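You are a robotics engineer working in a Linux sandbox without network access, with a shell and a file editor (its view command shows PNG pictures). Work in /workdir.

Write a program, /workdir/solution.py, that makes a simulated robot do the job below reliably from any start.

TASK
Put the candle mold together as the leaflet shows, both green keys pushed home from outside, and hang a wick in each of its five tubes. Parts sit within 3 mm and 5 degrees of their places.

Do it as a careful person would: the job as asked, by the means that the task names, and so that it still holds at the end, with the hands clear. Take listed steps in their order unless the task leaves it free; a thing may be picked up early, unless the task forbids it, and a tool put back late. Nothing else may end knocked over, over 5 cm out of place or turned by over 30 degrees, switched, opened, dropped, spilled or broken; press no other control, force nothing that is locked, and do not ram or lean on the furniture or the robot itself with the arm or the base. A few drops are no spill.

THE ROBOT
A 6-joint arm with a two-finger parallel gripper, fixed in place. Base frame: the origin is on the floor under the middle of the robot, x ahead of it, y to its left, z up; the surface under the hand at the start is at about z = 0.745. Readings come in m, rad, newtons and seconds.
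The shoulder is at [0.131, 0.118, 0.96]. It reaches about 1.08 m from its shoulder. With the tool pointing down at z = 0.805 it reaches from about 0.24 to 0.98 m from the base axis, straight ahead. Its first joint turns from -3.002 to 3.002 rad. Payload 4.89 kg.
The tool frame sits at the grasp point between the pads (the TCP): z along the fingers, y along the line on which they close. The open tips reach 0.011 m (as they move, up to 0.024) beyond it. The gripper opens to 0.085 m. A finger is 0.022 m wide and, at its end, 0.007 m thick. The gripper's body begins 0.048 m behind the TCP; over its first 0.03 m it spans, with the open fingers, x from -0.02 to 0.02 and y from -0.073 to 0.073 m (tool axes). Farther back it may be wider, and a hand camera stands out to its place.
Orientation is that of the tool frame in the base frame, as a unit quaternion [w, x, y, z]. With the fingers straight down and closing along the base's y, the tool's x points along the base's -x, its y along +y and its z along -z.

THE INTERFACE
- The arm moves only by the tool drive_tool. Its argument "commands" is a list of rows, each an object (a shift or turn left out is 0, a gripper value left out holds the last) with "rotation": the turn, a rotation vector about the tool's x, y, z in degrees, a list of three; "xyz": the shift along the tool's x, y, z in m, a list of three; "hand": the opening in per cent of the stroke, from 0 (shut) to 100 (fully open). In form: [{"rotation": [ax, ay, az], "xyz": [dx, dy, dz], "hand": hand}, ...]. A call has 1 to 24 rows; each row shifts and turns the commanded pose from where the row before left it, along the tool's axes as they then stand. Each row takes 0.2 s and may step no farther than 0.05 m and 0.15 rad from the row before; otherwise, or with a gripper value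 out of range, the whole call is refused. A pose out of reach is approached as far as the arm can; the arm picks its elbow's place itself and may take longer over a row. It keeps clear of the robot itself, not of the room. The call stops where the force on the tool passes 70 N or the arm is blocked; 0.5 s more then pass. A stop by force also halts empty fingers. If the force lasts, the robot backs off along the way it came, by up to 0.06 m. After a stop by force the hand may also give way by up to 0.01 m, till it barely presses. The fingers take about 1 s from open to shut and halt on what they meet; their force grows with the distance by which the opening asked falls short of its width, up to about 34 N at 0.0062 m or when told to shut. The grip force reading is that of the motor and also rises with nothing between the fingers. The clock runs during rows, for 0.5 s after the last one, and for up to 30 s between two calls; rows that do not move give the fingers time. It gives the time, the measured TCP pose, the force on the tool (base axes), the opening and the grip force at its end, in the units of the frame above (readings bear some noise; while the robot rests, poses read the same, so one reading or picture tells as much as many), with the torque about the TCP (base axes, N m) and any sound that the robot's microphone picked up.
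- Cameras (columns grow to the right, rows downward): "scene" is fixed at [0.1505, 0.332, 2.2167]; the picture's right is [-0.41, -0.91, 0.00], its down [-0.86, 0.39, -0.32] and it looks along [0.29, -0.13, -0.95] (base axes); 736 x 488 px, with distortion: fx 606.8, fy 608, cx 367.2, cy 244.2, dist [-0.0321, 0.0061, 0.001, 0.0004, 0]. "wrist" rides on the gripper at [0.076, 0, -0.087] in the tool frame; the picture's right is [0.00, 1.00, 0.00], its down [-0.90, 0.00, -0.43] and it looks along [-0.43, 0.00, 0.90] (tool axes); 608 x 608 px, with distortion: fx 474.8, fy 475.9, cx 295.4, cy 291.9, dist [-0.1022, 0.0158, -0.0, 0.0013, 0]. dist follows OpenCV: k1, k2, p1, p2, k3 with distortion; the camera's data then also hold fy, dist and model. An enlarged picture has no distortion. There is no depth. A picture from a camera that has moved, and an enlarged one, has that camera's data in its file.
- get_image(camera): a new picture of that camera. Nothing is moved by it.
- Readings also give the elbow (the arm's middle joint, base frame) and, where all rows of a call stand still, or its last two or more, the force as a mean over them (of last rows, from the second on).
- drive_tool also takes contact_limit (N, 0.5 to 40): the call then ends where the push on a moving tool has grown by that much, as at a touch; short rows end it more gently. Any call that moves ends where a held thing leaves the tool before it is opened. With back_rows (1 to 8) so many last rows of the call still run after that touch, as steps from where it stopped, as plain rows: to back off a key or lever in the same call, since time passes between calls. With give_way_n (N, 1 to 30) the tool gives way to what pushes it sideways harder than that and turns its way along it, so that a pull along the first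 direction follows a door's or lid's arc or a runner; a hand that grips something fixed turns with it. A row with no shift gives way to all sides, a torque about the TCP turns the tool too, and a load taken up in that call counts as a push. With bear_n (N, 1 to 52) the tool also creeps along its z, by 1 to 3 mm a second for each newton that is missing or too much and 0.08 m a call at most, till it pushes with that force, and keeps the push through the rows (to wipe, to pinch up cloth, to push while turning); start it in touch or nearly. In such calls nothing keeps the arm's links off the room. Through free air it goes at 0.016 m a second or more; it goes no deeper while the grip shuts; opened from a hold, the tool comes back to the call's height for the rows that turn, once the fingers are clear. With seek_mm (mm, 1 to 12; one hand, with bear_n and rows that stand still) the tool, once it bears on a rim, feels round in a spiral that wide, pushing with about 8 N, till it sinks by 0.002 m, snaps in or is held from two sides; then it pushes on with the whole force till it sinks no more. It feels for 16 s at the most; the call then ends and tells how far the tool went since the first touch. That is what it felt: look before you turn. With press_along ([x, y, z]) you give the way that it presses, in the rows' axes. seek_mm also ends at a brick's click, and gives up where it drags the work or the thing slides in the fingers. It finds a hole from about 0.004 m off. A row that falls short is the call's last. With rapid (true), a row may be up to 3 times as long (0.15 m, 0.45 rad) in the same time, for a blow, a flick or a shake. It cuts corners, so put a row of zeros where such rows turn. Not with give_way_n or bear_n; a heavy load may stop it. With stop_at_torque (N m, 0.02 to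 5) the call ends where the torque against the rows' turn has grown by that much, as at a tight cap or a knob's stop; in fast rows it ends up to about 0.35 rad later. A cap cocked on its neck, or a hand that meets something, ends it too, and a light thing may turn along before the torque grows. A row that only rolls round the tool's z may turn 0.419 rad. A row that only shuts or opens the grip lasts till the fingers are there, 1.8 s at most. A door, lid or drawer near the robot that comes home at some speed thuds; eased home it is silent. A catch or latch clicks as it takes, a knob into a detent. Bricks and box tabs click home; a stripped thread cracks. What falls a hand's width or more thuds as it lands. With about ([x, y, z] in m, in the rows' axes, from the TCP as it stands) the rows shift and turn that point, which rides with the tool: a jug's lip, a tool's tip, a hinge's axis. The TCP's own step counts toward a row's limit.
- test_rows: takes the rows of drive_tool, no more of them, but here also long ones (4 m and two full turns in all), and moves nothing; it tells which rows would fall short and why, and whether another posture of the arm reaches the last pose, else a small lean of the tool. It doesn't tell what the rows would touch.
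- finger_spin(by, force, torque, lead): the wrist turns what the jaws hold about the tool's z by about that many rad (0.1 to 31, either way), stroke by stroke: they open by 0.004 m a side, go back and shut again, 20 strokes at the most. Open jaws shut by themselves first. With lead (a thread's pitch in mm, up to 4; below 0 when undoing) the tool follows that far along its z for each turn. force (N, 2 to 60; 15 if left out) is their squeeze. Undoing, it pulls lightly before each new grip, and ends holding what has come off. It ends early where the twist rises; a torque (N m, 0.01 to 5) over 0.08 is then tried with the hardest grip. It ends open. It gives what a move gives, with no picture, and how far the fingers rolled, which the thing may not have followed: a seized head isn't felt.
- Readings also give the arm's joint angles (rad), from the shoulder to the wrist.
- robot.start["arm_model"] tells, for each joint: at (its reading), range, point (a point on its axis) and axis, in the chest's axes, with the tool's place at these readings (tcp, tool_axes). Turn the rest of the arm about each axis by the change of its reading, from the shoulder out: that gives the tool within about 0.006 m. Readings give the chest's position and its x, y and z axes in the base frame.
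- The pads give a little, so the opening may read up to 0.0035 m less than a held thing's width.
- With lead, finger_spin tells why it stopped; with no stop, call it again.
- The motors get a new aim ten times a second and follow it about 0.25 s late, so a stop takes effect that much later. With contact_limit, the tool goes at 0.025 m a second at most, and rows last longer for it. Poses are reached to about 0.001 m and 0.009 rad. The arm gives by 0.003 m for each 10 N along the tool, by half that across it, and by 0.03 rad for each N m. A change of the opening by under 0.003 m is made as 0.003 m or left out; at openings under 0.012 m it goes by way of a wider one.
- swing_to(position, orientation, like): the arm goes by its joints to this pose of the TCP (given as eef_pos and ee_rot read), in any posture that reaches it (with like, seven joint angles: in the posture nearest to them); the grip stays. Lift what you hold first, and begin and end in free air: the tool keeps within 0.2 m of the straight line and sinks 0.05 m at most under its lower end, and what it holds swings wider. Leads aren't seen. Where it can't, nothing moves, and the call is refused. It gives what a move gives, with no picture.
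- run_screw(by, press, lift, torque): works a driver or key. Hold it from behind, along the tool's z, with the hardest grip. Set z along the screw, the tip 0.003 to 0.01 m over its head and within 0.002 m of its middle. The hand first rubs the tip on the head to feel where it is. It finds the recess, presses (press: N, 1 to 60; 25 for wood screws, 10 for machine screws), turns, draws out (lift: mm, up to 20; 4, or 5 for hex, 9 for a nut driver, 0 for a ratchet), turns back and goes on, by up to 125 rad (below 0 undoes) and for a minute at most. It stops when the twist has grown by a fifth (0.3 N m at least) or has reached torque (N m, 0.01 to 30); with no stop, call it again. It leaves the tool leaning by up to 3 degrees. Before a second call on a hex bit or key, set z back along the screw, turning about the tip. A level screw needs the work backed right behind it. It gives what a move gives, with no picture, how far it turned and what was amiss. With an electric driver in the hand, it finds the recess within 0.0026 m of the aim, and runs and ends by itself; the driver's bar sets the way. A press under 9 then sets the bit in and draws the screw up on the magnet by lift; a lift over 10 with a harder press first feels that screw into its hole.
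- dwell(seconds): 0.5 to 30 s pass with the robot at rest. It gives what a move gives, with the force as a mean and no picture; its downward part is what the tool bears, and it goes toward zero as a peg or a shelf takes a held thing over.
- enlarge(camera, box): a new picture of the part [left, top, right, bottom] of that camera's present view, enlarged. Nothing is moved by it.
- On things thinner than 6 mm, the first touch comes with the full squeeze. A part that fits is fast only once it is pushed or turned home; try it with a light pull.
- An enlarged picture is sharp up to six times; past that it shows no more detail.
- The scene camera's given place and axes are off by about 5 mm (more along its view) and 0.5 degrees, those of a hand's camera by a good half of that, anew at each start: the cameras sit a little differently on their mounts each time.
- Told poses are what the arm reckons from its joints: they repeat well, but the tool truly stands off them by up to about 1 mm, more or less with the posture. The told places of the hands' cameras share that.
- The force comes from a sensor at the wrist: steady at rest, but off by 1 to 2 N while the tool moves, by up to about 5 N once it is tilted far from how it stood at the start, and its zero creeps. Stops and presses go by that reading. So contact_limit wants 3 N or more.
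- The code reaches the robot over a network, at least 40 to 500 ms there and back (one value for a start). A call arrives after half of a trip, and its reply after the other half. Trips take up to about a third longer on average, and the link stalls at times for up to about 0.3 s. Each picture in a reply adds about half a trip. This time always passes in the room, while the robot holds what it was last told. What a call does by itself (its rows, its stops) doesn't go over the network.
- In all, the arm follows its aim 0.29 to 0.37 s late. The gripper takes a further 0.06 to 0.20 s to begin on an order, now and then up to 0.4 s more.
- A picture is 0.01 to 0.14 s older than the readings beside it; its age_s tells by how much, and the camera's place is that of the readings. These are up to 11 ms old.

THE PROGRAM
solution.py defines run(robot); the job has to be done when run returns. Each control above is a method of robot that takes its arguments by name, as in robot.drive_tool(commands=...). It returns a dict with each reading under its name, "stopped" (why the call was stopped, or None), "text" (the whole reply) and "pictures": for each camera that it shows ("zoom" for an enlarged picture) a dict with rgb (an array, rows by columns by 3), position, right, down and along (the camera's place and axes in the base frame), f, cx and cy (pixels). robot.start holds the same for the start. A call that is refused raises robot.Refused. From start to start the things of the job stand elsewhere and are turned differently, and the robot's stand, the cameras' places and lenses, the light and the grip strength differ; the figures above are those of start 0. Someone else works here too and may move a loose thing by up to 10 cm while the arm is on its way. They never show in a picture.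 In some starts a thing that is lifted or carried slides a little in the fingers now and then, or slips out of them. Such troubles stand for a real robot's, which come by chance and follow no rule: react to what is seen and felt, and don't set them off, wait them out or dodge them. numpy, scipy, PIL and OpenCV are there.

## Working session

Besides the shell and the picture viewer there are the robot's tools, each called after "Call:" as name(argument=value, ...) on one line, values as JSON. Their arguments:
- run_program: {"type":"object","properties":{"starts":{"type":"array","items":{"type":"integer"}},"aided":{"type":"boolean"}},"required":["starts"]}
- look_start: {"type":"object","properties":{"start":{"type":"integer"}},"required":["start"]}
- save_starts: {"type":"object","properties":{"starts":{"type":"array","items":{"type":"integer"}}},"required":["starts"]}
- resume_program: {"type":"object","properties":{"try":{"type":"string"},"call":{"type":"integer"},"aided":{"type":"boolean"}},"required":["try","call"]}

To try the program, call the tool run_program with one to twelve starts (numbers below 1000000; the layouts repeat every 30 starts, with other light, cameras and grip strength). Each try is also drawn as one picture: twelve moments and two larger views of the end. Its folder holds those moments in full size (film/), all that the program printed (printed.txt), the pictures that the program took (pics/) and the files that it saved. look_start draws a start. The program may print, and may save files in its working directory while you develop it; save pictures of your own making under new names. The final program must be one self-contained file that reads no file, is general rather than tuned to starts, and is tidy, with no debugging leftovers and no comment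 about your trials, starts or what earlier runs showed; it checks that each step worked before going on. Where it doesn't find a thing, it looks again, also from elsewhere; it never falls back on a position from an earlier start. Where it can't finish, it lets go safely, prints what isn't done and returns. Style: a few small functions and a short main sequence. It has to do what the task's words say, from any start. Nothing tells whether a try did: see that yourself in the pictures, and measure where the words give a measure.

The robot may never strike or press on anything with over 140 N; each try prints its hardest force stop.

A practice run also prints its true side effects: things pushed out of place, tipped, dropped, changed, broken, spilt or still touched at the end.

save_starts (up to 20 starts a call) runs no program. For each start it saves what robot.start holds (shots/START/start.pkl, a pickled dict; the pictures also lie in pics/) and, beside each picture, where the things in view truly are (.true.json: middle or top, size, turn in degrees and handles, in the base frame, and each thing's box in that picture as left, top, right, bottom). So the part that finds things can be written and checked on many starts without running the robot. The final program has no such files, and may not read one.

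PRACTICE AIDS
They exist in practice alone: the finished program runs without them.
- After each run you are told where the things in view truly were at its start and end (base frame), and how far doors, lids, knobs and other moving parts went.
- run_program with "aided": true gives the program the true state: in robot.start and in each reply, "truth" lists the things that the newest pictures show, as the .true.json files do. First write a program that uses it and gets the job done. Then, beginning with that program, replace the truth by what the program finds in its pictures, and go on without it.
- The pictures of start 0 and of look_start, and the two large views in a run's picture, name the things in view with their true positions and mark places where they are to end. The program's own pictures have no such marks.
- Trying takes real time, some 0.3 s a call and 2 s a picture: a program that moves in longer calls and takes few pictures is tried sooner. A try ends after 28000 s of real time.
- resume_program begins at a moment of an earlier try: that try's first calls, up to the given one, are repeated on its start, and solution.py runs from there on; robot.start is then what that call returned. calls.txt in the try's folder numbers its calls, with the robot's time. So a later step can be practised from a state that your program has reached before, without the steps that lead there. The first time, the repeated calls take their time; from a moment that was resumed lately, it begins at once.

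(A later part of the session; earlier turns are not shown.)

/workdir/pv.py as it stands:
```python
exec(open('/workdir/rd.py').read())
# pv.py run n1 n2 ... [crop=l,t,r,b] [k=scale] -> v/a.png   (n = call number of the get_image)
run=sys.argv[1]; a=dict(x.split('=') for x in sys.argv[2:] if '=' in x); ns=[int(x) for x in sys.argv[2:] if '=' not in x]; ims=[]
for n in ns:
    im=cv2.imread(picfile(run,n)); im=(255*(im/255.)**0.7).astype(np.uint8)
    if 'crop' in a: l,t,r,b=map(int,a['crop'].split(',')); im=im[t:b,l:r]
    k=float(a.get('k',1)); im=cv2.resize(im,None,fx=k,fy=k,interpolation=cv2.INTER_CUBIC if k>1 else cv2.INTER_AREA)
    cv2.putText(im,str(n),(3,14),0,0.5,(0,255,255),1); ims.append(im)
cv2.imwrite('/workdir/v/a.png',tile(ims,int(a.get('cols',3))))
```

Call:
run_program(starts=[30,31,32,33,34,35,36,37,38,39,40,41])

```text
start 30: the program ran to its end; ended at 2639 s after 1161 calls; force stops 0; side effects: none; picture: runs/021_start30/film.png
truly, at the start (base frame, m): soapstone mold base middle [0.583, 0.112, 0.754], turned 82.0 degrees; rubber tip cup middle [0.591, 0.442, 0.765], turned -157.0 degrees; tin candle tube middle [0.769, 0.534, 0.765], turned 127.0 degrees; waxed wick middle [0.718, -0.098, 0.82], turned 6.0 degrees; rubber tip cup middle [0.506, 0.476, 0.753], turned -94.0 degrees; tin candle tube middle [0.528, 0.326, 0.81], turned -81.0 degrees; waxed wick middle [0.723, -0.147, 0.82], turned 6.0 degrees; rubber tip cup middle [0.598, 0.371, 0.765], turned 88.0 degrees; tin candle tube middle [0.572, 0.299, 0.81], turned 89.0 degrees; waxed wick middle [0.728, -0.197, 0.82], turned 6.0 degrees; rubber tip cup middle [0.54, 0.394, 0.765], turned -19.0 degrees; tin candle tube middle [0.667, 0.418, 0.81], turned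 -152.0 degrees; waxed wick middle [0.733, -0.247, 0.82], turned 6.0 degrees; rubber tip cup middle [0.64, 0.32, 0.765], turned -90.0 degrees; tin candle tube middle [0.72, 0.32, 0.814], turned -90.0 degrees; waxed wick middle [0.738, -0.297, 0.82], turned 6.0 degrees
truly, at the end (base frame, m): soapstone mold base middle [0.583, 0.112, 0.754], turned 82.0 degrees; tin candle tube middle [0.726, 0.349, 0.814], turned 51.0 degrees; waxed wick middle [0.718, -0.098, 0.82], turned 6.0 degrees; waxed wick middle [0.723, -0.147, 0.82], turned 6.0 degrees; waxed wick middle [0.728, -0.197, 0.82], turned 6.0 degrees; tin candle tube middle [0.579, 0.076, 0.82], turned -128.0 degrees; waxed wick middle [0.733, -0.247, 0.82], turned 6.0 degrees; rubber tip cup middle [0.573, 0.041, 0.763], turned -20.0 degrees; waxed wick middle [0.738, -0.297, 0.82], turned 6.0 degrees; walnut post middle [0.568, 0.004, 0.825], turned 82.0 degrees; green wooden key middle [0.569, 0.005, 0.875], turned -98.0 degrees; walnut post middle [0.598, 0.219, 0.814], turned 82.0 degrees; green wooden key middle [0.684, 0.237, 0.752], turned 35.0 degrees; oak top plank middle [0.583, 0.112, 0.855], turned -98.0 degrees; candle tube board middle [0.649, 0.405, 0.8], turned -93.0 degrees; candle mold leaflet middle [0.915, 0.17, 0.878], turned -88.0 degrees
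Setback: the cup has slid in the fingers.
Setback: a cup is not where it was.
Setback: a tube is not where it was.
Setback: the tube does not go in.
Setback: the tube does not go in.
Setback: the tube does not go in.
Setback: the tube does not go in.
Setback: the tube does not go in.
Setback: the tube does not go in.
Setback: the tube does not go in.
Setback: the tube does not go in.
Setback: the tube does not go in.
Setback: the tube does not go in.
Setback: the tube does not go in.
Setback: the tube does not go in.
Setback: the tube does not go in.
Giving up: the tube does not go in.
Not done: 1 x tube, 5 x wick

start 31: the program ran to its end; ended at 1183 s after 556 calls; force stops 0; side effects: none; picture: runs/021_start31/film.png
truly, at the start (base frame, m): soapstone mold base middle [0.691, 0.008, 0.754], turned -13.0 degrees; rubber tip cup middle [0.586, 0.351, 0.753], turned -153.0 degrees; tin candle tube middle [0.643, 0.195, 0.81], turned -101.0 degrees; waxed wick middle [0.82, -0.2, 0.82], turned 0.0 degrees; rubber tip cup middle [0.744, 0.4, 0.765], turned -14.0 degrees; tin candle tube middle [0.82, 0.37, 0.814], turned -90.0 degrees; waxed wick middle [0.82, -0.25, 0.82], turned 0.0 degrees; rubber tip cup middle [0.576, 0.418, 0.753], turned -164.0 degrees; tin candle tube middle [0.82, 0.32, 0.814], turned -90.0 degrees; waxed wick middle [0.82, -0.3, 0.82], turned 0.0 degrees; rubber tip cup middle [0.673, 0.354, 0.765], turned 55.0 degrees; tin candle tube middle [0.755, 0.192, 0.81], turned -155.0 degrees; waxed wick middle [0.82, -0.35, 0.82], turned 0.0 degrees; rubber tip cup middle [0.775, 0.316, 0.765], turned 54.0 degrees; tin candle tube middle [0.693, 0.222, 0.81], turned 116.0 degrees; waxed wick middle [0.82, -0.4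, 0.82], turned 0.0 degrees
truly, at the end (base frame, m): soapstone mold base middle [0.691, 0.008, 0.754], turned -13.0 degrees; tin candle tube middle [0.656, 0.016, 0.812], turned -116.0 degrees; waxed wick middle [0.656, 0.017, 0.83], turned 77.0 degrees; tin candle tube middle [0.762, -0.008, 0.812], turned -110.0 degrees; waxed wick middle [0.727, 0.001, 0.83], turned 77.0 degrees; tin candle tube middle [0.727, 0.001, 0.812], turned -141.0 degrees; waxed wick middle [0.761, -0.008, 0.83], turned 77.0 degrees; tin candle tube middle [0.692, 0.009, 0.812], turned -170.0 degrees; waxed wick middle [0.622, 0.025, 0.83], turned 77.0 degrees; tin candle tube middle [0.622, 0.025, 0.812], turned 94.0 degrees; waxed wick middle [0.692, 0.009, 0.83], turned 77.0 degrees; walnut post middle [0.796, -0.016, 0.814], turned -13.0 degrees; green wooden key middle [0.798, -0.016, 0.863], turned -13.0 degrees; walnut post middle [0.587, 0.033, 0.814], turned 167.0 degrees; green wooden key middle [0.585, 0.034, 0.863], turned 167.0 degrees; oak top plank middle [0.692, 0.009, 0.848], turned -13.0 degrees
The mold is together and all five wicks hang in it.

start 32: the program ran to its end; ended at 1180 s after 482 calls; force stops 0; side effects: none; picture: runs/021_start32/film.png
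truly, at the start (base frame, m): soapstone mold base middle [0.589, 0.091, 0.754], turned -27.0 degrees; rubber tip cup middle [0.64, 0.52, 0.765], turned -90.0 degrees; tin candle tube middle [0.72, 0.52, 0.814], turned -90.0 degrees; waxed wick middle [0.728, -0.121, 0.82], turned -3.0 degrees; rubber tip cup middle [0.472, 0.409, 0.753], turned 44.0 degrees; tin candle tube middle [0.672, 0.382, 0.81], turned -138.0 degrees; waxed wick middle [0.725, -0.171, 0.82], turned -3.0 degrees; rubber tip cup middle [0.626, 0.444, 0.765], turned -63.0 degrees; tin candle tube middle [0.72, 0.42, 0.814], turned -90.0 degrees; waxed wick middle [0.723, -0.221, 0.82], turned -3.0 degrees; rubber tip cup middle [0.509, 0.361, 0.758], turned -52.0 degrees; tin candle tube middle [0.583, 0.29, 0.81], turned -74.0 degrees; waxed wick middle [0.721, -0.271, 0.82], turned -3.0 degrees; rubber tip cup middle [0.64, 0.32, 0.765], turned -90.0 degrees; tin candle tube middle [0.695, 0.354, 0.769], turned 78.0 degrees; waxed wick middle [0.718, -0.321, 0.82], turned -3.0 degrees
truly, at the end (base frame, m): soapstone mold base middle [0.589, 0.091, 0.754], turned -27.0 degrees; tin candle tube middle [0.589, 0.09, 0.812], turned -118.0 degrees; waxed wick middle [0.653, 0.059, 0.83], turned 63.0 degrees; tin candle tube middle [0.558, 0.107, 0.812], turned -146.0 degrees; waxed wick middle [0.557, 0.107, 0.83], turned 64.0 degrees; tin candle tube middle [0.622, 0.074, 0.812], turned -109.0 degrees; waxed wick middle [0.589, 0.09, 0.83], turned 63.0 degrees; tin candle tube middle [0.653, 0.06, 0.812], turned -101.0 degrees; waxed wick middle [0.621, 0.075, 0.83], turned 64.0 degrees; tin candle tube middle [0.525, 0.122, 0.812], turned -168.0 degrees; waxed wick middle [0.524, 0.122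, 0.83], turned 63.0 degrees; walnut post middle [0.686, 0.043, 0.814], turned 153.0 degrees; green wooden key middle [0.687, 0.042, 0.863], turned -27.0 degrees; walnut post middle [0.492, 0.139, 0.814], turned -27.0 degrees; green wooden key middle [0.491, 0.139, 0.863], turned 153.0 degrees; oak top plank middle [0.589, 0.091, 0.848], turned -27.0 degrees
The mold is together and all five wicks hang in it.

start 33: the program ran to its end; ended at 1138 s after 533 calls; force stops 0; side effects: none; picture: runs/021_start33/film.png
truly, at the start (base frame, m): soapstone mold base middle [0.589, 0.099, 0.754], turned 8.0 degrees; rubber tip cup middle [0.469, 0.47, 0.753], turned 65.0 degrees; tin candle tube middle [0.73, 0.565, 0.814], turned -92.0 degrees; waxed wick middle [0.716, -0.051, 0.82], turned 0.0 degrees; rubber tip cup middle [0.65, 0.555, 0.765], turned 143.0 degrees; tin candle tube middle [0.674, 0.374, 0.81], turned -173.0 degrees; waxed wick middle [0.715, -0.101, 0.82], turned 0.0 degrees; rubber tip cup middle [0.566, 0.513, 0.765], turned -178.0 degrees; tin candle tube middle [0.68, 0.464, 0.81], turned -168.0 degrees; waxed wick middle [0.715, -0.151, 0.82], turned 0.0 degrees; rubber tip cup middle [0.645, 0.418, 0.765], turned -92.0 degrees; tin candle tube middle [0.538, 0.373, 0.81], turned 41.0 degrees; waxed wick middle [0.715, -0.201, 0.82], turned 0.0 degrees; rubber tip cup middle [0.621, 0.377, 0.765], turned -119.0 degrees; tin candle tube middle [0.723, 0.365, 0.814], turned -92.0 degrees; waxed wick middle [0.714, -0.251, 0.82], turned 0.0 degrees
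truly, at the end (base frame, m): soapstone mold base middle [0.589, 0.099, 0.754], turned 8.0 degrees; tin candle tube middle [0.659, 0.109, 0.812], turned -103.0 degrees; waxed wick middle [0.66, 0.109, 0.83], turned 98.0 degrees; tin candle tube middle [0.517, 0.088, 0.812], turned 166.0 degrees; waxed wick middle [0.517, 0.089, 0.83], turned 99.0 degrees; tin candle tube middle [0.626, 0.105, 0.812], turned -172.0 degrees; waxed wick middle [0.588, 0.099, 0.83], turned 98.0 degrees; tin candle tube middle [0.554, 0.093, 0.812], turned 19.0 degrees; waxed wick middle [0.624, 0.105, 0.83], turned 99.0 degrees; tin candle tube middle [0.59, 0.099, 0.812], turned -102.0 degrees; waxed wick middle [0.553, 0.094, 0.83], turned 99.0 degrees; walnut post middle [0.696, 0.115, 0.814], turned 8.0 degrees; green wooden key middle [0.698, 0.114, 0.863], turned 8.0 degrees; walnut post middle [0.482, 0.083, 0.814], turned -172.0 degrees; green wooden key middle [0.481, 0.083, 0.863], turned -172.0 degrees; oak top plank middle [0.59, 0.099, 0.848], turned 8.0 degrees
The mold is together and all five wicks hang in it.

start 34: the program ran to its end; ended at 4781 s after 1682 calls; force stops 0; side effects: none; picture: runs/021_start34/film.png
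truly, at the start (base frame, m): soapstone mold base middle [0.609, 0.114, 0.754], turned -18.0 degrees; rubber tip cup middle [0.64, 0.47, 0.765], turned -90.0 degrees; tin candle tube middle [0.72, 0.47, 0.814], turned -90.0 degrees; waxed wick middle [0.692, -0.139, 0.82], turned 18.0 degrees; rubber tip cup middle [0.505, 0.378, 0.757], turned 88.0 degrees; tin candle tube middle [0.68, 0.422, 0.81], turned -86.0 degrees; waxed wick middle [0.708, -0.186, 0.82], turned 18.0 degrees; rubber tip cup middle [0.64, 0.37, 0.765], turned -90.0 degrees; tin candle tube middle [0.72, 0.37, 0.814], turned -90.0 degrees; waxed wick middle [0.724, -0.234, 0.82], turned 18.0 degrees; rubber tip cup middle [0.484, 0.443, 0.753], turned 102.0 degrees; tin candle tube middle [0.72, 0.32, 0.814], turned -90.0 degrees; waxed wick middle [0.739, -0.281, 0.82], turned 18.0 degrees; rubber tip cup middle [0.613, 0.249, 0.765], turned -169.0 degrees; tin candle tube middle [0.665, 0.319, 0.81], turned -101.0 degrees; waxed wick middle [0.755, -0.329, 0.82], turned 18.0 degrees
truly, at the end (base frame, m): soapstone mold base middle [0.609, 0.114, 0.754], turned -18.0 degrees; tin candle tube middle [0.541, 0.135, 0.812], turned -108.0 degrees; waxed wick middle [0.655, 0.066, 0.813], turned -91.0 degrees; tin candle tube middle [0.644, 0.103, 0.812], turned -67.0 degrees; waxed wick middle [0.678, 0.093, 0.83], turned 72.0 degrees; tin candle tube middle [0.575, 0.125, 0.812], turned -100.0 degrees; waxed wick middle [0.574, 0.125, 0.83], turned 72.0 degrees; tin candle tube middle [0.609, 0.114, 0.812], turned -146.0 degrees; waxed wick middle [0.609, 0.115, 0.83], turned 72.0 degrees; tin candle tube middle [0.678, 0.092, 0.812], turned -111.0 degrees; waxed wick middle [0.644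, 0.104, 0.83], turned 72.0 degrees; walnut post middle [0.506, 0.146, 0.814], turned -18.0 degrees; green wooden key middle [0.505, 0.147, 0.863], turned 162.0 degrees; walnut post middle [0.711, 0.081, 0.814], turned 162.0 degrees; green wooden key middle [0.713, 0.08, 0.863], turned -18.0 degrees; oak top plank middle [0.609, 0.114, 0.848], turned -18.0 degrees
Setback: the hand was stopped: stopped in row 8: the held thing left the tool; the commanded pose is now the measured one.
Setback: a wick is not where it was.
Setback: a wick is not where it was.
Setback: a wick is not where it was.
Setback: a wick is not where it was.
Setback: no wick can be taken.
Setback: a wick is not where it was.
Setback: a wick is not where it was.
Setback: a wick is not where it was.
Setback: the fingers did not close on the wick.
Setback: no wick can be taken.
Setback: the fingers did not close on the wick.
Setback: a wick is not where it was.
Setback: no wick can be taken.
Setback: a wick is not where it was.
Setback: a wick is not where it was.
Giving up: a wick is not where it was.
Not done: 1 x wick

start 35: the program ran to its end; ended at 1092 s after 508 calls; force stops 0; side effects: none; picture: runs/021_start35/film.png
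truly, at the start (base frame, m): soapstone mold base middle [0.448, 0.589, 0.754], turned 53.0 degrees; rubber tip cup middle [0.078, 0.722, 0.753], turned -34.0 degrees; tin candle tube middle [0.154, 0.908, 0.81], turned -94.0 degrees; waxed wick middle [0.678, 0.521, 0.82], turned 40.0 degrees; rubber tip cup middle [0.13, 0.776, 0.765], turned 146.0 degrees; tin candle tube middle [0.215, 0.867, 0.81], turned -105.0 degrees; waxed wick middle [0.71, 0.483, 0.82], turned 40.0 degrees; rubber tip cup middle [0.138, 0.715, 0.753], turned -141.0 degrees; tin candle tube middle [0.227, 0.691, 0.81], turned 12.0 degrees; waxed wick middle [0.742, 0.445, 0.82], turned 40.0 degrees; rubber tip cup middle [0.229, 0.776, 0.765], turned -5.0 degrees; tin candle tube middle [0.262, 0.839, 0.81], turned -133.0 degrees; waxed wick middle [0.775, 0.407, 0.82], turned 40.0 degrees; rubber tip cup middle [0.297, 0.779, 0.765], turned 134.0 degrees; tin candle tube middle [0.353, 0.806, 0.814], turned -45.0 degrees; waxed wick middle [0.807, 0.369, 0.82], turned 40.0 degrees
truly, at the end (base frame, m): soapstone mold base middle [0.448, 0.589, 0.754], turned 53.0 degrees; tin candle tube middle [0.469, 0.618, 0.812], turned -128.0 degrees; waxed wick middle [0.405, 0.533, 0.83], turned -37.0 degrees; tin candle tube middle [0.426, 0.562, 0.812], turned 178.0 degrees; waxed wick middle [0.448, 0.591, 0.83], turned -37.0 degrees; tin candle tube middle [0.405, 0.532, 0.812], turned -5.0 degrees; waxed wick middle [0.49, 0.648, 0.83], turned -37.0 degrees; tin candle tube middle [0.448, 0.59, 0.812], turned -122.0 degrees; waxed wick middle [0.427, 0.561, 0.83], turned -37.0 degrees; tin candle tube middle [0.49, 0.647, 0.812], turned -58.0 degrees; waxed wick middle [0.47, 0.62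, 0.83], turned -37.0 degrees; walnut post middle [0.513, 0.675, 0.814], turned -127.0 degrees; green wooden key middle [0.513, 0.677, 0.863], turned 53.0 degrees; walnut post middle [0.383, 0.504, 0.814], turned 53.0 degrees; green wooden key middle [0.382, 0.503, 0.863], turned -127.0 degrees; oak top plank middle [0.448, 0.59, 0.848], turned -127.0 degrees
Setback: the fingers did not close on the cup.
Setback: the cup is no longer in the fingers.
The mold is together and all five wicks hang in it.

start 36: the program ran to its end; ended at 1111 s after 536 calls; force stops 0; side effects: none; picture: runs/021_start36/film.png
truly, at the start (base frame, m): soapstone mold base middle [0.645, 0.083, 0.754], turned 157.0 degrees; rubber tip cup middle [0.627, 0.476, 0.765], turned -85.0 degrees; tin candle tube middle [0.675, 0.503, 0.81], turned 95.0 degrees; waxed wick middle [0.709, -0.093, 0.82], turned 6.0 degrees; rubber tip cup middle [0.529, 0.449, 0.765], turned 166.0 degrees; tin candle tube middle [0.722, 0.461, 0.814], turned -94.0 degrees; waxed wick middle [0.714, -0.142, 0.82], turned 6.0 degrees; rubber tip cup middle [0.464, 0.384, 0.753], turned -36.0 degrees; tin candle tube middle [0.675, 0.408, 0.81], turned -136.0 degrees; waxed wick middle [0.719, -0.192, 0.82], turned 6.0 degrees; rubber tip cup middle [0.583, 0.454, 0.765], turned 5.0 degrees; tin candle tube middle [0.55, 0.323, 0.81], turned -115.0 degrees; waxed wick middle [0.724, -0.242, 0.82], turned 6.0 degrees; rubber tip cup middle [0.661, 0.288, 0.765], turned -112.0 degrees; tin candle tube middle [0.71, 0.311, 0.814], turned -94.0 degrees; waxed wick middle [0.729, -0.292, 0.82], turned 6.0 degrees
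truly, at the end (base frame, m): soapstone mold base middle [0.645, 0.083, 0.754], turned 157.0 degrees; tin candle tube middle [0.612, 0.098, 0.812], turned 87.0 degrees; waxed wick middle [0.645, 0.083, 0.83], turned 67.0 degrees; tin candle tube middle [0.679, 0.068, 0.812], turned -117.0 degrees; waxed wick middle [0.712, 0.055, 0.83], turned 67.0 degrees; tin candle tube middle [0.646, 0.082, 0.812], turned -122.0 degrees; waxed wick middle [0.579, 0.112, 0.83], turned 67.0 degrees; tin candle tube middle [0.711, 0.055, 0.812], turned -151.0 degrees; waxed wick middle [0.612, 0.097, 0.83], turned 67.0 degrees; tin candle tube middle [0.579, 0.111, 0.812], turned -105.0 degrees; waxed wick middle [0.678, 0.069, 0.83], turned 67.0 degrees; walnut post middle [0.744, 0.04, 0.814], turned -23.0 degrees; green wooden key middle [0.544, 0.125, 0.863], turned 157.0 degrees; walnut post middle [0.546, 0.125, 0.814], turned -23.0 degrees; green wooden key middle [0.746, 0.04, 0.863], turned -23.0 degrees; oak top plank middle [0.645, 0.083, 0.848], turned -23.0 degrees
Setback: the cup has slid in the fingers.
The mold is together and all five wicks hang in it.

start 37: the program ran to its end; ended at 1006 s after 505 calls; force stops 0; side effects: none; picture: runs/021_start37/film.png
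truly, at the start (base frame, m): soapstone mold base middle [0.647, 0.076, 0.754], turned -24.0 degrees; rubber tip cup middle [0.64, 0.52, 0.765], turned -90.0 degrees; tin candle tube middle [0.536, 0.324, 0.81], turned -22.0 degrees; waxed wick middle [0.721, -0.113, 0.82], turned -2.0 degrees; rubber tip cup middle [0.579, 0.465, 0.765], turned 10.0 degrees; tin candle tube middle [0.596, 0.521, 0.81], turned 58.0 degrees; waxed wick middle [0.719, -0.163, 0.82], turned -2.0 degrees; rubber tip cup middle [0.523, 0.416, 0.765], turned 85.0 degrees; tin candle tube middle [0.684, 0.418, 0.81], turned -150.0 degrees; waxed wick middle [0.717, -0.213, 0.82], turned -2.0 degrees; rubber tip cup middle [0.602, 0.369, 0.765], turned -67.0 degrees; tin candle tube middle [0.72, 0.37, 0.814], turned -90.0 degrees; waxed wick middle [0.715, -0.263, 0.82], turned -2.0 degrees; rubber tip cup middle [0.606, 0.326, 0.765], turned -176.0 degrees; tin candle tube middle [0.72, 0.32, 0.814], turned -90.0 degrees; waxed wick middle [0.713, -0.313, 0.82], turned -2.0 degrees
truly, at the end (base frame, m): soapstone mold base middle [0.647, 0.076, 0.754], turned -24.0 degrees; rubber tip cup middle [0.582, 0.105, 0.763], turned -90.0 degrees; tin candle tube middle [0.615, 0.09, 0.812], turned -46.0 degrees; waxed wick middle [0.681, 0.063, 0.83], turned 66.0 degrees; rubber tip cup middle [0.681, 0.061, 0.763], turned -70.0 degrees; tin candle tube middle [0.681, 0.062, 0.812], turned 29.0 degrees; waxed wick middle [0.647, 0.076, 0.83], turned 66.0 degrees; rubber tip cup middle [0.647, 0.075, 0.763], turned 56.0 degrees; tin candle tube middle [0.714, 0.047, 0.812], turned -149.0 degrees; waxed wick middle [0.583, 0.107, 0.83], turned 66.0 degrees; rubber tip cup middle [0.615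, 0.09, 0.763], turned -50.0 degrees; tin candle tube middle [0.646, 0.076, 0.812], turned -138.0 degrees; waxed wick middle [0.714, 0.047, 0.83], turned 66.0 degrees; rubber tip cup middle [0.714, 0.047, 0.763], turned -139.0 degrees; tin candle tube middle [0.583, 0.106, 0.812], turned -105.0 degrees; waxed wick middle [0.615, 0.092, 0.83], turned 66.0 degrees
Setback: the cup is no longer in the fingers.
Setback: the hand was stopped: stopped in row 8: the held thing left the tool; the commanded pose is now the measured one.
The mold is together and all five wicks hang in it.

start 38: the program ran to its end; ended at 1147 s after 571 calls; force stops 0; side effects: none; picture: runs/021_start38/film.png
truly, at the start (base frame, m): soapstone mold base middle [0.488, 0.491, 0.754], turned 85.0 degrees; rubber tip cup middle [0.167, 0.687, 0.757], turned 130.0 degrees; tin candle tube middle [0.195, 0.809, 0.81], turned 27.0 degrees; waxed wick middle [0.717, 0.446, 0.82], turned 46.0 degrees; rubber tip cup middle [0.232, 0.756, 0.765], turned 113.0 degrees; tin candle tube middle [0.31, 0.764, 0.81], turned 47.0 degrees; waxed wick middle [0.753, 0.411, 0.82], turned 46.0 degrees; rubber tip cup middle [0.256, 0.803, 0.765], turned -147.0 degrees; tin candle tube middle [0.353, 0.806, 0.814], turned -45.0 degrees; waxed wick middle [0.789, 0.377, 0.82], turned 46.0 degrees; rubber tip cup middle [0.211, 0.587, 0.753], turned -147.0 degrees; tin candle tube middle [0.368, 0.69, 0.81], turned -100.0 degrees; waxed wick middle [0.825, 0.342, 0.82], turned 46.0 degrees; rubber tip cup middle [0.346, 0.641, 0.765], turned 83.0 degrees; tin candle tube middle [0.424, 0.735, 0.814], turned -45.0 degrees; waxed wick middle [0.861, 0.307, 0.82], turned 46.0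 degrees
truly, at the end (base frame, m): soapstone mold base middle [0.488, 0.491, 0.754], turned 85.0 degrees; tin candle tube middle [0.49, 0.49, 0.812], turned 13.0 degrees; waxed wick middle [0.486, 0.455, 0.83], turned -5.0 degrees; tin candle tube middle [0.486, 0.456, 0.812], turned 32.0 degrees; waxed wick middle [0.482, 0.419, 0.83], turned -6.0 degrees; tin candle tube middle [0.496, 0.563, 0.812], turned -43.0 degrees; waxed wick middle [0.494, 0.527, 0.83], turned -5.0 degrees; tin candle tube middle [0.483, 0.419, 0.812], turned -114.0 degrees; waxed wick middle [0.489, 0.49, 0.83], turned -6.0 degrees; tin candle tube middle [0.493, 0.527, 0.812], turned -59.0 degrees; waxed wick middle [0.497, 0.562, 0.83], turned -5.0 degrees; walnut post middle [0.478, 0.383, 0.814], turned 85.0 degrees; green wooden key middle [0.499, 0.599, 0.863], turned 84.0 degrees; walnut post middle [0.499, 0.598, 0.814], turned 85.0 degrees; green wooden key middle [0.478, 0.382, 0.863], turned -95.0 degrees; oak top plank middle [0.489, 0.491, 0.848], turned 85.0 degrees
Setback: the cup does not go in.
The mold is together and all five wicks hang in it.

start 39: the program ran to its end; ended at 1124 s after 521 calls; force stops 0; side effects: none; picture: runs/021_start39/film.png
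truly, at the start (base frame, m): soapstone mold base middle [0.535, 0.518, 0.754], turned 57.0 degrees; rubber tip cup middle [0.153, 0.704, 0.753], turned -171.0 degrees; tin candle tube middle [0.414, 0.694, 0.81], turned -17.0 degrees; waxed wick middle [0.679, 0.46, 0.82], turned 51.0 degrees; rubber tip cup middle [0.303, 0.772, 0.765], turned 160.0 degrees; tin candle tube middle [0.346, 0.735, 0.81], turned 55.0 degrees; waxed wick middle [0.718, 0.429, 0.82], turned 51.0 degrees; rubber tip cup middle [0.216, 0.687, 0.765], turned -135.0 degrees; tin candle tube middle [0.353, 0.806, 0.814], turned -45.0 degrees; waxed wick middle [0.757, 0.398, 0.82], turned 51.0 degrees; rubber tip cup middle [0.213, 0.775, 0.765], turned 105.0 degrees; tin candle tube middle [0.389, 0.771, 0.814], turned -45.0 degrees; waxed wick middle [0.796, 0.367, 0.82], turned 51.0 degrees; rubber tip cup middle [0.324, 0.614, 0.765], turned -17.0 degrees; tin candle tube middle [0.365, 0.658, 0.81], turned 134.0 degrees; waxed wick middle [0.835, 0.335, 0.82], turned 51.0 degrees
truly, at the end (base frame, m): soapstone mold base middle [0.535, 0.518, 0.754], turned 57.0 degrees; tin candle tube middle [0.575, 0.58, 0.812], turned -22.0 degrees; waxed wick middle [0.553, 0.55, 0.83], turned -33.0 degrees; tin candle tube middle [0.496, 0.459, 0.812], turned 35.0 degrees; waxed wick middle [0.495, 0.46, 0.83], turned -34.0 degrees; tin candle tube middle [0.515, 0.489, 0.812], turned -107.0 degrees; waxed wick middle [0.574, 0.579, 0.83], turned -33.0 degrees; tin candle tube middle [0.536, 0.52, 0.812], turned -64.0 degrees; waxed wick middle [0.535, 0.518, 0.83], turned -33.0 degrees; tin candle tube middle [0.554, 0.549, 0.812], turned 109.0 degrees; waxed wick middle [0.514, 0.489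, 0.83], turned -33.0 degrees; walnut post middle [0.594, 0.609, 0.814], turned 57.0 degrees; green wooden key middle [0.595, 0.61, 0.863], turned 57.0 degrees; walnut post middle [0.477, 0.428, 0.814], turned 57.0 degrees; green wooden key middle [0.476, 0.427, 0.863], turned -123.0 degrees; oak top plank middle [0.535, 0.519, 0.848], turned 57.0 degrees
The mold is together and all five wicks hang in it.

start 40: the program ran to its end; ended at 1171 s after 500 calls; force stops 0; side effects: none; picture: runs/021_start40/film.png
truly, at the start (base frame, m): soapstone mold base middle [0.684, 0.137, 0.754], turned 138.0 degrees; rubber tip cup middle [0.656, 0.543, 0.765], turned -18.0 degrees; tin candle tube middle [0.77, 0.42, 0.814], turned -96.0 degrees; waxed wick middle [0.769, -0.055, 0.82], turned 5.0 degrees; rubber tip cup middle [0.583, 0.472, 0.765], turned 87.0 degrees; tin candle tube middle [0.704, 0.368, 0.81], turned 123.0 degrees; waxed wick middle [0.773, -0.105, 0.82], turned 5.0 degrees; rubber tip cup middle [0.513, 0.541, 0.753], turned 27.0 degrees; tin candle tube middle [0.72, 0.549, 0.81], turned -75.0 degrees; waxed wick middle [0.778, -0.155, 0.82], turned 5.0 degrees; rubber tip cup middle [0.627, 0.46, 0.765], turned -62.0 degrees; tin candle tube middle [0.625, 0.372, 0.81], turned -149.0 degrees; waxed wick middle [0.782, -0.205, 0.82], turned 5.0 degrees; rubber tip cup middle [0.719, 0.427, 0.765], turned 146.0 degrees; tin candle tube middle [0.77, 0.37, 0.814], turned -90.0 degrees; waxed wick middle [0.786, -0.255, 0.82], turned 5.0 degrees
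truly, at the end (base frame, m): soapstone mold base middle [0.684, 0.137, 0.754], turned 138.0 degrees; rubber tip cup middle [0.658, 0.161, 0.763], turned -29.0 degrees; tin candle tube middle [0.659, 0.162, 0.812], turned -172.0 degrees; waxed wick middle [0.659, 0.163, 0.83], turned 48.0 degrees; rubber tip cup middle [0.684, 0.136, 0.763], turned 48.0 degrees; tin candle tube middle [0.711, 0.112, 0.812], turned 78.0 degrees; waxed wick middle [0.686, 0.138, 0.83], turned 48.0 degrees; rubber tip cup middle [0.631, 0.185, 0.763], turned -18.0 degrees; tin candle tube middle [0.686, 0.137, 0.812], turned -141.0 degrees; waxed wick middle [0.739, 0.09, 0.83], turned 48.0 degrees; rubber tip cup middle [0.711, 0.112, 0.763], turned -120.0 degrees; tin candle tube middle [0.632, 0.185, 0.812], turned 160.0 degrees; waxed wick middle [0.631, 0.186, 0.83], turned 48.0 degrees; tin candle tube middle [0.738, 0.089, 0.812], turned -122.0 degrees; waxed wick middle [0.711, 0.114, 0.83], turned 48.0 degrees; walnut post middle [0.604, 0.209, 0.814], turned 138.0 degrees
Setback: the hand was stopped: stopped in row 8: the held thing left the tool; the commanded pose is now the measured one.
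The mold is together and all five wicks hang in it.

start 41: the program ran to its end; ended at 1631 s after 716 calls; force stops 0; side effects: none; picture: runs/021_start41/film.png
truly, at the start (base frame, m): soapstone mold base middle [0.579, -0.169, 0.754], turned 169.0 degrees; rubber tip cup middle [0.579, 0.106, 0.765], turned 46.0 degrees; tin candle tube middle [0.722, 0.219, 0.814], turned -92.0 degrees; waxed wick middle [0.688, -0.368, 0.82], turned 13.0 degrees; rubber tip cup middle [0.627, 0.065, 0.765], turned 93.0 degrees; tin candle tube middle [0.655, 0.004, 0.81], turned 117.0 degrees; waxed wick middle [0.7, -0.417, 0.82], turned 13.0 degrees; rubber tip cup middle [0.505, 0.102, 0.757], turned -92.0 degrees; tin candle tube middle [0.676, 0.168, 0.81], turned 168.0 degrees; waxed wick middle [0.712, -0.466, 0.82], turned 13.0 degrees; rubber tip cup middle [0.507, 0.16, 0.753], turned -5.0 degrees; tin candle tube middle [0.72, 0.07, 0.814], turned -90.0 degrees; waxed wick middle [0.723, -0.514, 0.82], turned 13.0 degrees; rubber tip cup middle [0.569, -0.006, 0.765], turned -46.0 degrees; tin candle tube middle [0.72, 0.02, 0.814], turned -90.0 degrees; waxed wick middle [0.735, -0.563, 0.82], turned 13.0 degrees
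truly, at the end (base frame, m): soapstone mold base middle [0.579, -0.169, 0.754], turned 169.0 degrees; rubber tip cup middle [0.579, -0.169, 0.763], turned 25.0 degrees; tin candle tube middle [0.546, -0.162, 0.812], turned -118.0 degrees; waxed wick middle [0.579, -0.168, 0.83], turned -101.0 degrees; rubber tip cup middle [0.545, -0.162, 0.763], turned 104.0 degrees; tin candle tube middle [0.578, -0.169, 0.812], turned 109.0 degrees; waxed wick middle [0.544, -0.161, 0.83], turned -101.0 degrees; rubber tip cup middle [0.509, -0.156, 0.763], turned -85.0 degrees; tin candle tube middle [0.509, -0.155, 0.812], turned 160.0 degrees; waxed wick middle [0.508, -0.156, 0.83], turned -101.0 degrees; rubber tip cup middle [0.651, -0.182, 0.763], turned -11.0 degrees; tin candle tube middle [0.651, -0.182, 0.812], turned -169.0 degrees; waxed wick middle [0.614, -0.177, 0.83], turned -101.0 degrees; rubber tip cup middle [0.614, -0.175, 0.763], turned -47.0 degrees; tin candle tube middle [0.614, -0.175, 0.812], turned -109.0 degrees; waxed wick middle [0.651, -0.183, 0.83], turned -101.0 degrees
Setback: the cup cannot be set down as it sits in the fingers.
Setback: the post does not go in.
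The mold is together and all five wicks hang in it.
```

```bash
cd /workdir; cp -r src v/src_021; grep -v 'anchor\|look #\|tactic\|drive\|  held\|  track\|  grip \|inspect' runs/021_start30/log.txt | cut -c1-150 | sed -n '22,135p'
```

```text
  found wick [733, -248, 819] tilt 0 slot None [200s #36]
  found wick [718, -99, 819] tilt 0 slot None [200s #36]
  found wick [728, -198, 819] tilt 0 slot None [200s #36]
plan cup [506, 475, 752] tilt 0 slot None cost 0.13 tip [-3.   0.  10.3] slant 0 way 1 [202s #36]
  gripped 20.5 of 25.0, off -0.2 0.4
  touched, short by 4.7
  home: short by 2.2 F [-2.   0.6  6.7] 
  set down cup [593, 183, 762] tilt 0 slot None [-72.2  -0.8  -8. ] 0.0 deg [257s #57]
plan cup [591, 441, 764] tilt 0 slot None cost 0.12 tip [ 0.   0.  10.3] slant 0 way 1 [261s #58]
  gripped 20.0 of 25.0, off 0.7 -0.4
  touched, short by 5.7
  home: short by 5.7 F [0.5 0.3 0.6] stopped
TROUBLE the cup has slid in the fingers [301s #79]
search [0.4 0.5 0.8] {'cup': 1} [318s #87]
search [0.6 0.4 0.8] {'cup': 1} [332s #95]
search [ 0.6 -0.2  0.8] {'cup': 1} [346s #103]
search [0.6 0.1 0.8] {'cup': 1} [360s #111]
  found cup [588, 147, 762] tilt 0 slot 1 [380s #119]
plan cup [640, 319, 764] tilt 0 slot None cost 0.29 tip [ 0.   0.  11.8] slant 0 way 1 [383s #119]
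TROUBLE a cup is not where it was [395s #124]
search [0.6 0.3 0.8] {'cup': 1} [397s #125]
  found cup [713, 372, 764] tilt 0 slot None [413s #133]
plan cup [598, 370, 764] tilt 0 slot None cost 0.21 tip [ 3.   0.  10.3] slant 0 way 1 [415s #133]
  gripped 20.0 of 25.0, off 0.1 0.4
  touched, short by 3.7
  home: short by 2.6 F [0.8 0.7 7.4] 
  set down cup [584, 110, 762] tilt 0 slot None [ 0.6  0.2 -8. ] 0.0 deg [460s #154]
plan cup [541, 393, 764] tilt 0 slot None cost 0.19 tip [ 0.   0.  10.3] slant 0 way 1 [463s #155]
  gripped 20.0 of 25.0, off 0.4 0.3
  touched, short by 4.9
  home: short by 3.6 F [ 0.8 -0.5  1.4] stopped
  set down cup [579, 75, 762] tilt 0 slot None [36.3 -0.3 -8. ] 0.0 deg [504s #175]
plan tube [667, 417, 810] tilt 0 slot None cost 0.26 tip [ 0.   0.  95.5] slant 0 way 1 [538s #176]
  gripped 26.8 of 27.0, off 0.5 -0.6
  touched, short by -1.3
  home: short by -1.3 F [ 0.3  0.3 -0.2] 
  set down tube [721, 469, 813] tilt 0 slot None [-372.7   86.9   -2. ] 0.0 deg [602s #195]
plan cup [713, 372, 764] tilt 0 slot None cost 0.82 tip [-1.1  0.   9.2] slant 30 way 2 [668s #195]
  gripped 20.0 of 25.0, off 0.0 -0.1
  touched, short by -0.1
  home: short by -0.1 F [-0.8  0.   0.1] stopped
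  set down cup [401, 518, 752] tilt 0 slot None [-378.6 -236.2  -18. ] 0.0 deg [726s #215]
plan cup [401, 518, 752] tilt 0 slot None cost 0.07 tip [ 0.   0.  10.3] slant 0 way 1 [728s #216]
  gripped 20.0 of 25.0, off 0.3 0.4
  touched, short by 3.3
  home: short by 2.9 F [1.5 0.  7.3] 
  set down cup [574, 40, 762] tilt 0 slot None [71.8  0.1 -8. ] 0.0 deg [769s #236]
plan post [576, -294, 824] tilt 0 slot None cost 0.02 tip [ 0.  0. 57.] slant 0 way 1 [782s #241]
  gripped 36.1 of 36.0, off -0.1 0.5
  touched, short by 0.5
  home: short by 0.5 F [0.2 0.9 0.5] stopped
  set down post [598, 219, 813] tilt 0 slot None [-108.5    0.4    0. ] 0.7 deg [827s #261]
plan post [659, 497, 767] tilt 90 slot None cost 1.30 tip [ 3.7  0.  73.6] slant 120 way 2 [882s #262]
  gripped 36.1 of 36.0, off 1.0 0.4
  touched, short by -0.1
  home: short by -0.1 F [-0.5 -0.1 -0.2] stopped
  set down post [405, 523, 755] tilt 90 slot None [-337.9 -251.6   -7. ] 0.0 deg [934s #282]
plan post [405, 523, 755] tilt 90 slot None cost 1.00 tip [ 1.1  0.  62.7] slant 45 way 1 [936s #283]
  gripped 36.1 of 36.0, off -0.3 -0.3
  touched, short by 0.7
  home: short by 0.7 F [-0.3  0.8 -0.3] stopped
  set down post [569, 5, 813] tilt 0 slot None [107.3  -0.2   0. ] 0.2 deg [980s #301]
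plan plate [648, -206, 771] tilt 0 slot None cost 1.34 tip [  0.   -1.2 -10.6] slant 12 way 2 [998s #306]
  gripped 56.8 of 57.2, off 0.4 0.1
  touched, short by 0.2
  home: short by 0.2 F [-0.4 -0.2  1. ] stopped
  set down plate [584, 111, 847] tilt 0 slot None [-0.1  0.6 90. ] 0.0 deg [1052s #329]
plan key [494, 398, 754] tilt 0 slot None cost 0.38 tip [-13.7   0.    3.5] slant 0 way 1 [1063s #334]
  gripped 14.1 of 14.0, off 0.1 -0.8
  touch 0.4
  home: short by -2.6 F [ 0.4 -0.5  1.7] 
  set down key [568, 2, 862] tilt 0 slot None [115.8  -0.1  90. ] 0.2 deg [1109s #355]
plan key [582, -137, 766] tilt 0 slot None cost 0.44 tip [-13.7   0.    5.5] slant 0 way 1 [1115s #355]
  gripped 14.1 of 14.0, off -0.1 0.0
  touch 0.4
  home: short by -2.9 F [0.7 0.3 0. ] 
  set down key [599, 222, 862] tilt 0 slot None [-116.8    0.2   90. ] 0.1 deg [1157s #374]
  pushed to 2.1 F [ 0.2 -0.5  1. ]  [1171s #381]
  pushed to 2.4 F [0.2 1.  0.4]  [1189s #390]
plan tube [573, 298, 810] tilt 0 slot None cost 0.08 tip [ 0.  0. 97.] slant 0 way 1 [1204s #396]
  gripped 26.8 of 27.0, off 0.3 0.4
  touched, short by 1.0
  home: short by 1.0 F [ 0.3 -0.4  0.9] stopped
  set down tube [593, 183, 811] tilt 0 slot None [-73.5   0.4  -4. ] 0.0 deg [1247s #415]
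plan tube [720, 319, 814] tilt 0 slot None cost 0.28 tip [ 0.  0. 97.] slant 0 way 1 [1248s #415]
  gripped 26.0 of 27.0, off 0.3 -0.2
  touched, short by 0.6
  home: short by 0.6 F [-0.2 -0.7  0.7] stopped
  set down tube [589, 147, 811] tilt 0 slot None [-36.5   0.8  -4. ] 0.0 deg [1288s #434]
plan tube [529, 325, 810] tilt 0 slot None cost 0.08 tip [ 0.  0. 97.] slant 0 way 1 [1290s #434]
  gripped 24.9 of 27.0, off -0.5 -0.1
  touched, short by 1.3
  home: short by 1.3 F [0.5 0.  1.4] stopped
  set down tube [584, 111, 811] tilt 0 slot None [-0.4  1.  -4. ] 0.0 deg [1333s #453]
plan tube [721, 469, 813] tilt 0 slot None cost 0.33 tip [ 0.  0. 97.] slant 0 way 1 [1334s #453]
  gripped 26.8 of 27.0, off -0.0 -0.4
  touched, short by 1.6
  home: short by 1.6 F [0.2 0.  0.9] stopped
  set down tube [579, 76, 811] tilt 0 slot None [35.5  0.8 -4. ] 0.0 deg [1383s #472]
plan tube [769, 532, 764] tilt 76 slot None cost 1.60 tip [ 0.  0. 50.] slant 75 way 3 [1439s #472]
TROUBLE a tube is not where it was [1461s #475]
search [0.8 0.5 0.8] {'tube': 1} [1461s #475]
search [0.6 0.4 0.8] {'tube': 1} [1504s #483]
  found tube [788, 529, 762] tilt 79 slot None [1541s #491]
plan tube [788, 529, 762] tilt 79 slot None cost 1.54 tip [ 1.4  0.  35.6] slant 75 way 3 [1585s #491]
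  gripped 21.1 of 22.0, off -0.8 0.1
  touched, short by 0.3
  home: short by 0.3 F [0.5 0.  1.2] stopped
  set down tube [399, 510, 757] tilt 89 slot None [-321.  -255.3   -7. ] 0.8 deg [1640s #515]
plan tube [399, 510, 757] tilt 89 slot None cost 1.11 tip [ 3.2  0.  96.8] slant 45 way 1 [1644s #516]
  gripped 24.9 of 27.0, off 0.1 -0.3
  touched, short by 0.4
  home: short by 0.4 F [-1.9  0.2 -1.5] 
  set down tube [575, 43, 811] tilt 0 slot None [69.   0.7 -4. ] 0.0 deg [1684s #535]
```

View /workdir/runs/021_start30/film.png

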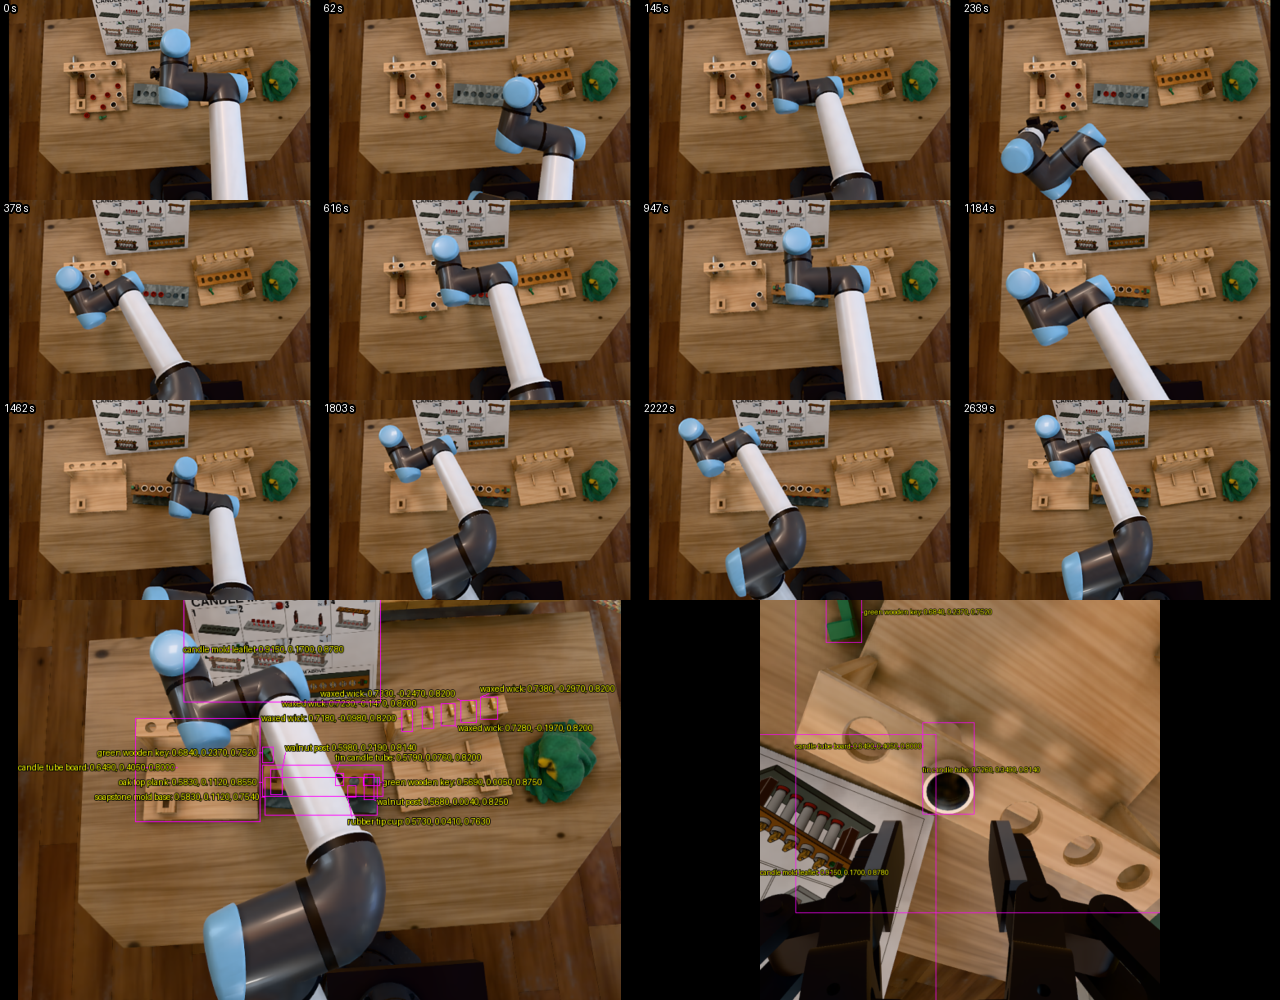

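```bash
cd /workdir; grep -v 'tactic' runs/021_start30/log.txt | cut -c1-170 | sed -n '/set down tube \[399/,$p' | grep -v 'look #' | sed -n '14,66p'; grep 'look #' runs/021_start30/log.txt | tr -d ' \n' | sed 's/look#/ /g' | tr ' ' '\n' | awk '$1>520 && $1<560' | tr '\n' ' '; python3 pv.py 021_start30 535 cols=1 >/dev/null
```

```text
    drive 21  off [0.9 0.5 1.1] 0.38 F [-1.3  0.7 -1.7] 
  held tube [-0.4 -0.1 -0.2] [ 0. -0.  0.] score 1.37
  anchor base [0.  0.2 0. ] 0.00 deg 82 0.91
    drive 5  off [ 0.   0.2 -0. ] 0.18 F [-1.8  0.6 -1.5] 
  held tube [-0.4 -0.1 -0.2] [-0.  -0.1 -0. ] score 1.33
  anchor base [-0.2 -0.   0. ] 0.00 deg 48 0.86
  anchor base [-0.2 -0.1  0. ] 0.03 deg 48 0.86
    drive 3  off [0.  0.1 0.2] 0.32 F [-1.7  0.4 -1.3] 
    drive 24 {'contact_limit': 6} off [0.2 0.4 0.3] 0.20 F [-1.5  0.1 -1.5] 
    drive 7 {'contact_limit': 6} off [0.4 0.3 0.4] 0.20 F [-1.9  0.2 -1.5] 
  touched, short by 0.4
  home: short by 0.4 F [-1.9  0.2 -1.5] 
    grip 35.0 -> 35.2 F [-1.7  0.2 -1.1] 
    drive 8  off [ 0.  -0.6 -0. ] 0.35 F [-1.1  0.1 -1.6] 
  track tube [1.1 2.9 0. ] 0.0 deg, score 1.17
  set down tube [575, 43, 811] tilt 0 slot None [69.   0.7 -4. ] 0.0 deg [1684s #535]
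plan tube [575, 43, 811] tilt 0 slot None cost 0.09 tip [ 0.  0. 97.] slant 0 way 1 [1685s #535]
    grip 39.0 -> 39.2 F [-1.1  0.4 -1.5] 
    drive 13  off [-0.1 -0.7  0.1] 0.42 F [-0.2  0.6  0. ] 
  track tube [-0.2 -1.6  0. ] 0.0 deg, score 1.31
    drive 9  off [0.  0.1 0.5] 0.21 F [-0.2  0.   0.6] 
  track tube [0.3 0.3 0. ] 0.0 deg, score 1.23
    drive 9 {'contact_limit': 6} off [-0.  -0.1  0.3] 0.20 F [-0.1  0.3  0.7] 
    grip 19.5 -> 26.8 F [0.1 0.2 1. ] 
  gripped 26.8 of 27.0, off -0.1 0.3
    drive 19  off [-0.6  0.1  0.7] 0.20 F [ 0.3 -0.5 -0.1] 
  held tube [-0.3 -0.3 -0. ] [ 0.  -0.3 -0. ] score 0.95
    drive 5  off [-0.2 -0.6  0.1] 0.25 F [ 0.3 -0.2  0.2] 
  held tube [-0.3 -0.3 -0. ] [ 0.  -0.3  0. ] score 0.95
  anchor base [-0.1 -0.6  0. ] 0.00 deg 105 0.92
    drive 5  off [-0.5  0.   0.2] 0.26 F [-0.1 -0.1  0.4] 
  held tube [-0.3 -0.3 -0. ] [ 0.  -0.3  0. ] score 0.93
  anchor base [0.3 0.4 0. ] 0.00 deg 105 0.93
    drive 3  off [ 0.2 -0.2  0.2] 0.25 F [ 0.3 -0.4  0.2] 
    drive 24 {'contact_limit': 6} off [ 0.2 -0.4  2.1] 0.25 F [-0.5 -0.3  1.8] stopped in row 24: the force on the tool changed by as much as was ask
  touched, short by 10.1
  home: short by 10.1 F [-0.5 -0.3  1.8] stopped
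    drive 9  off [-0.5  0.1 -0.1] 0.25 F [-0.7  0.  -0.2] 
  held tube [-0.1 -0.3 -0. ] [-0.  -0.1  0. ] score 0.90
  anchor base [ 0.4 -0.3  0. ] 0.00 deg 105 0.93
    drive 3  off [ 0.4  0.4 -0.3] 0.18 F [0.1 0.1 0.6] 
    drive 24 {'contact_limit': 6} off [1.  0.4 1.8] 0.26 F [-0.2 -0.5  1.3] stopped in row 24: the force on the tool changed by as much as was ask
  touched, short by 9.8
  home: short by 9.8 F [-0.2 -0.5  1.3] stopped
    drive 9  off [ 0.  -0.2 -0.4] 0.22 F [ 0.2  0.3 -0.1] 
  held tube [-0.3 -0.1 -0.1] [-0.  -0.2  0. ] score 0.90
  anchor base [-0.3  0.2  0. ] 0.00 deg 105 0.93
    drive 3  off [-0.2 -0.2 -0.3] 0.14 F [-0.2 -0.5  0.6] 
    drive 24 {'contact_limit': 6} off [ 0.1 -0.7  1.7] 0.04 F [0.4 0.1 1.7] stopped in row 24: the force on the tool changed by as much as was ask
  touched, short by 9.7
  home: short by 9.7 F [0.4 0.1 1.7] stopped
    drive 9  off [-0.2 -0.1  0.3] 0.14 F [ 0.2 -0.4 -0.5] 
  held tube [-0.4 -0.4 -0.5] [-0.   0.3  0. ] score 0.93
521 525 527 529 535 538 540 544 546 548 552 556 
```

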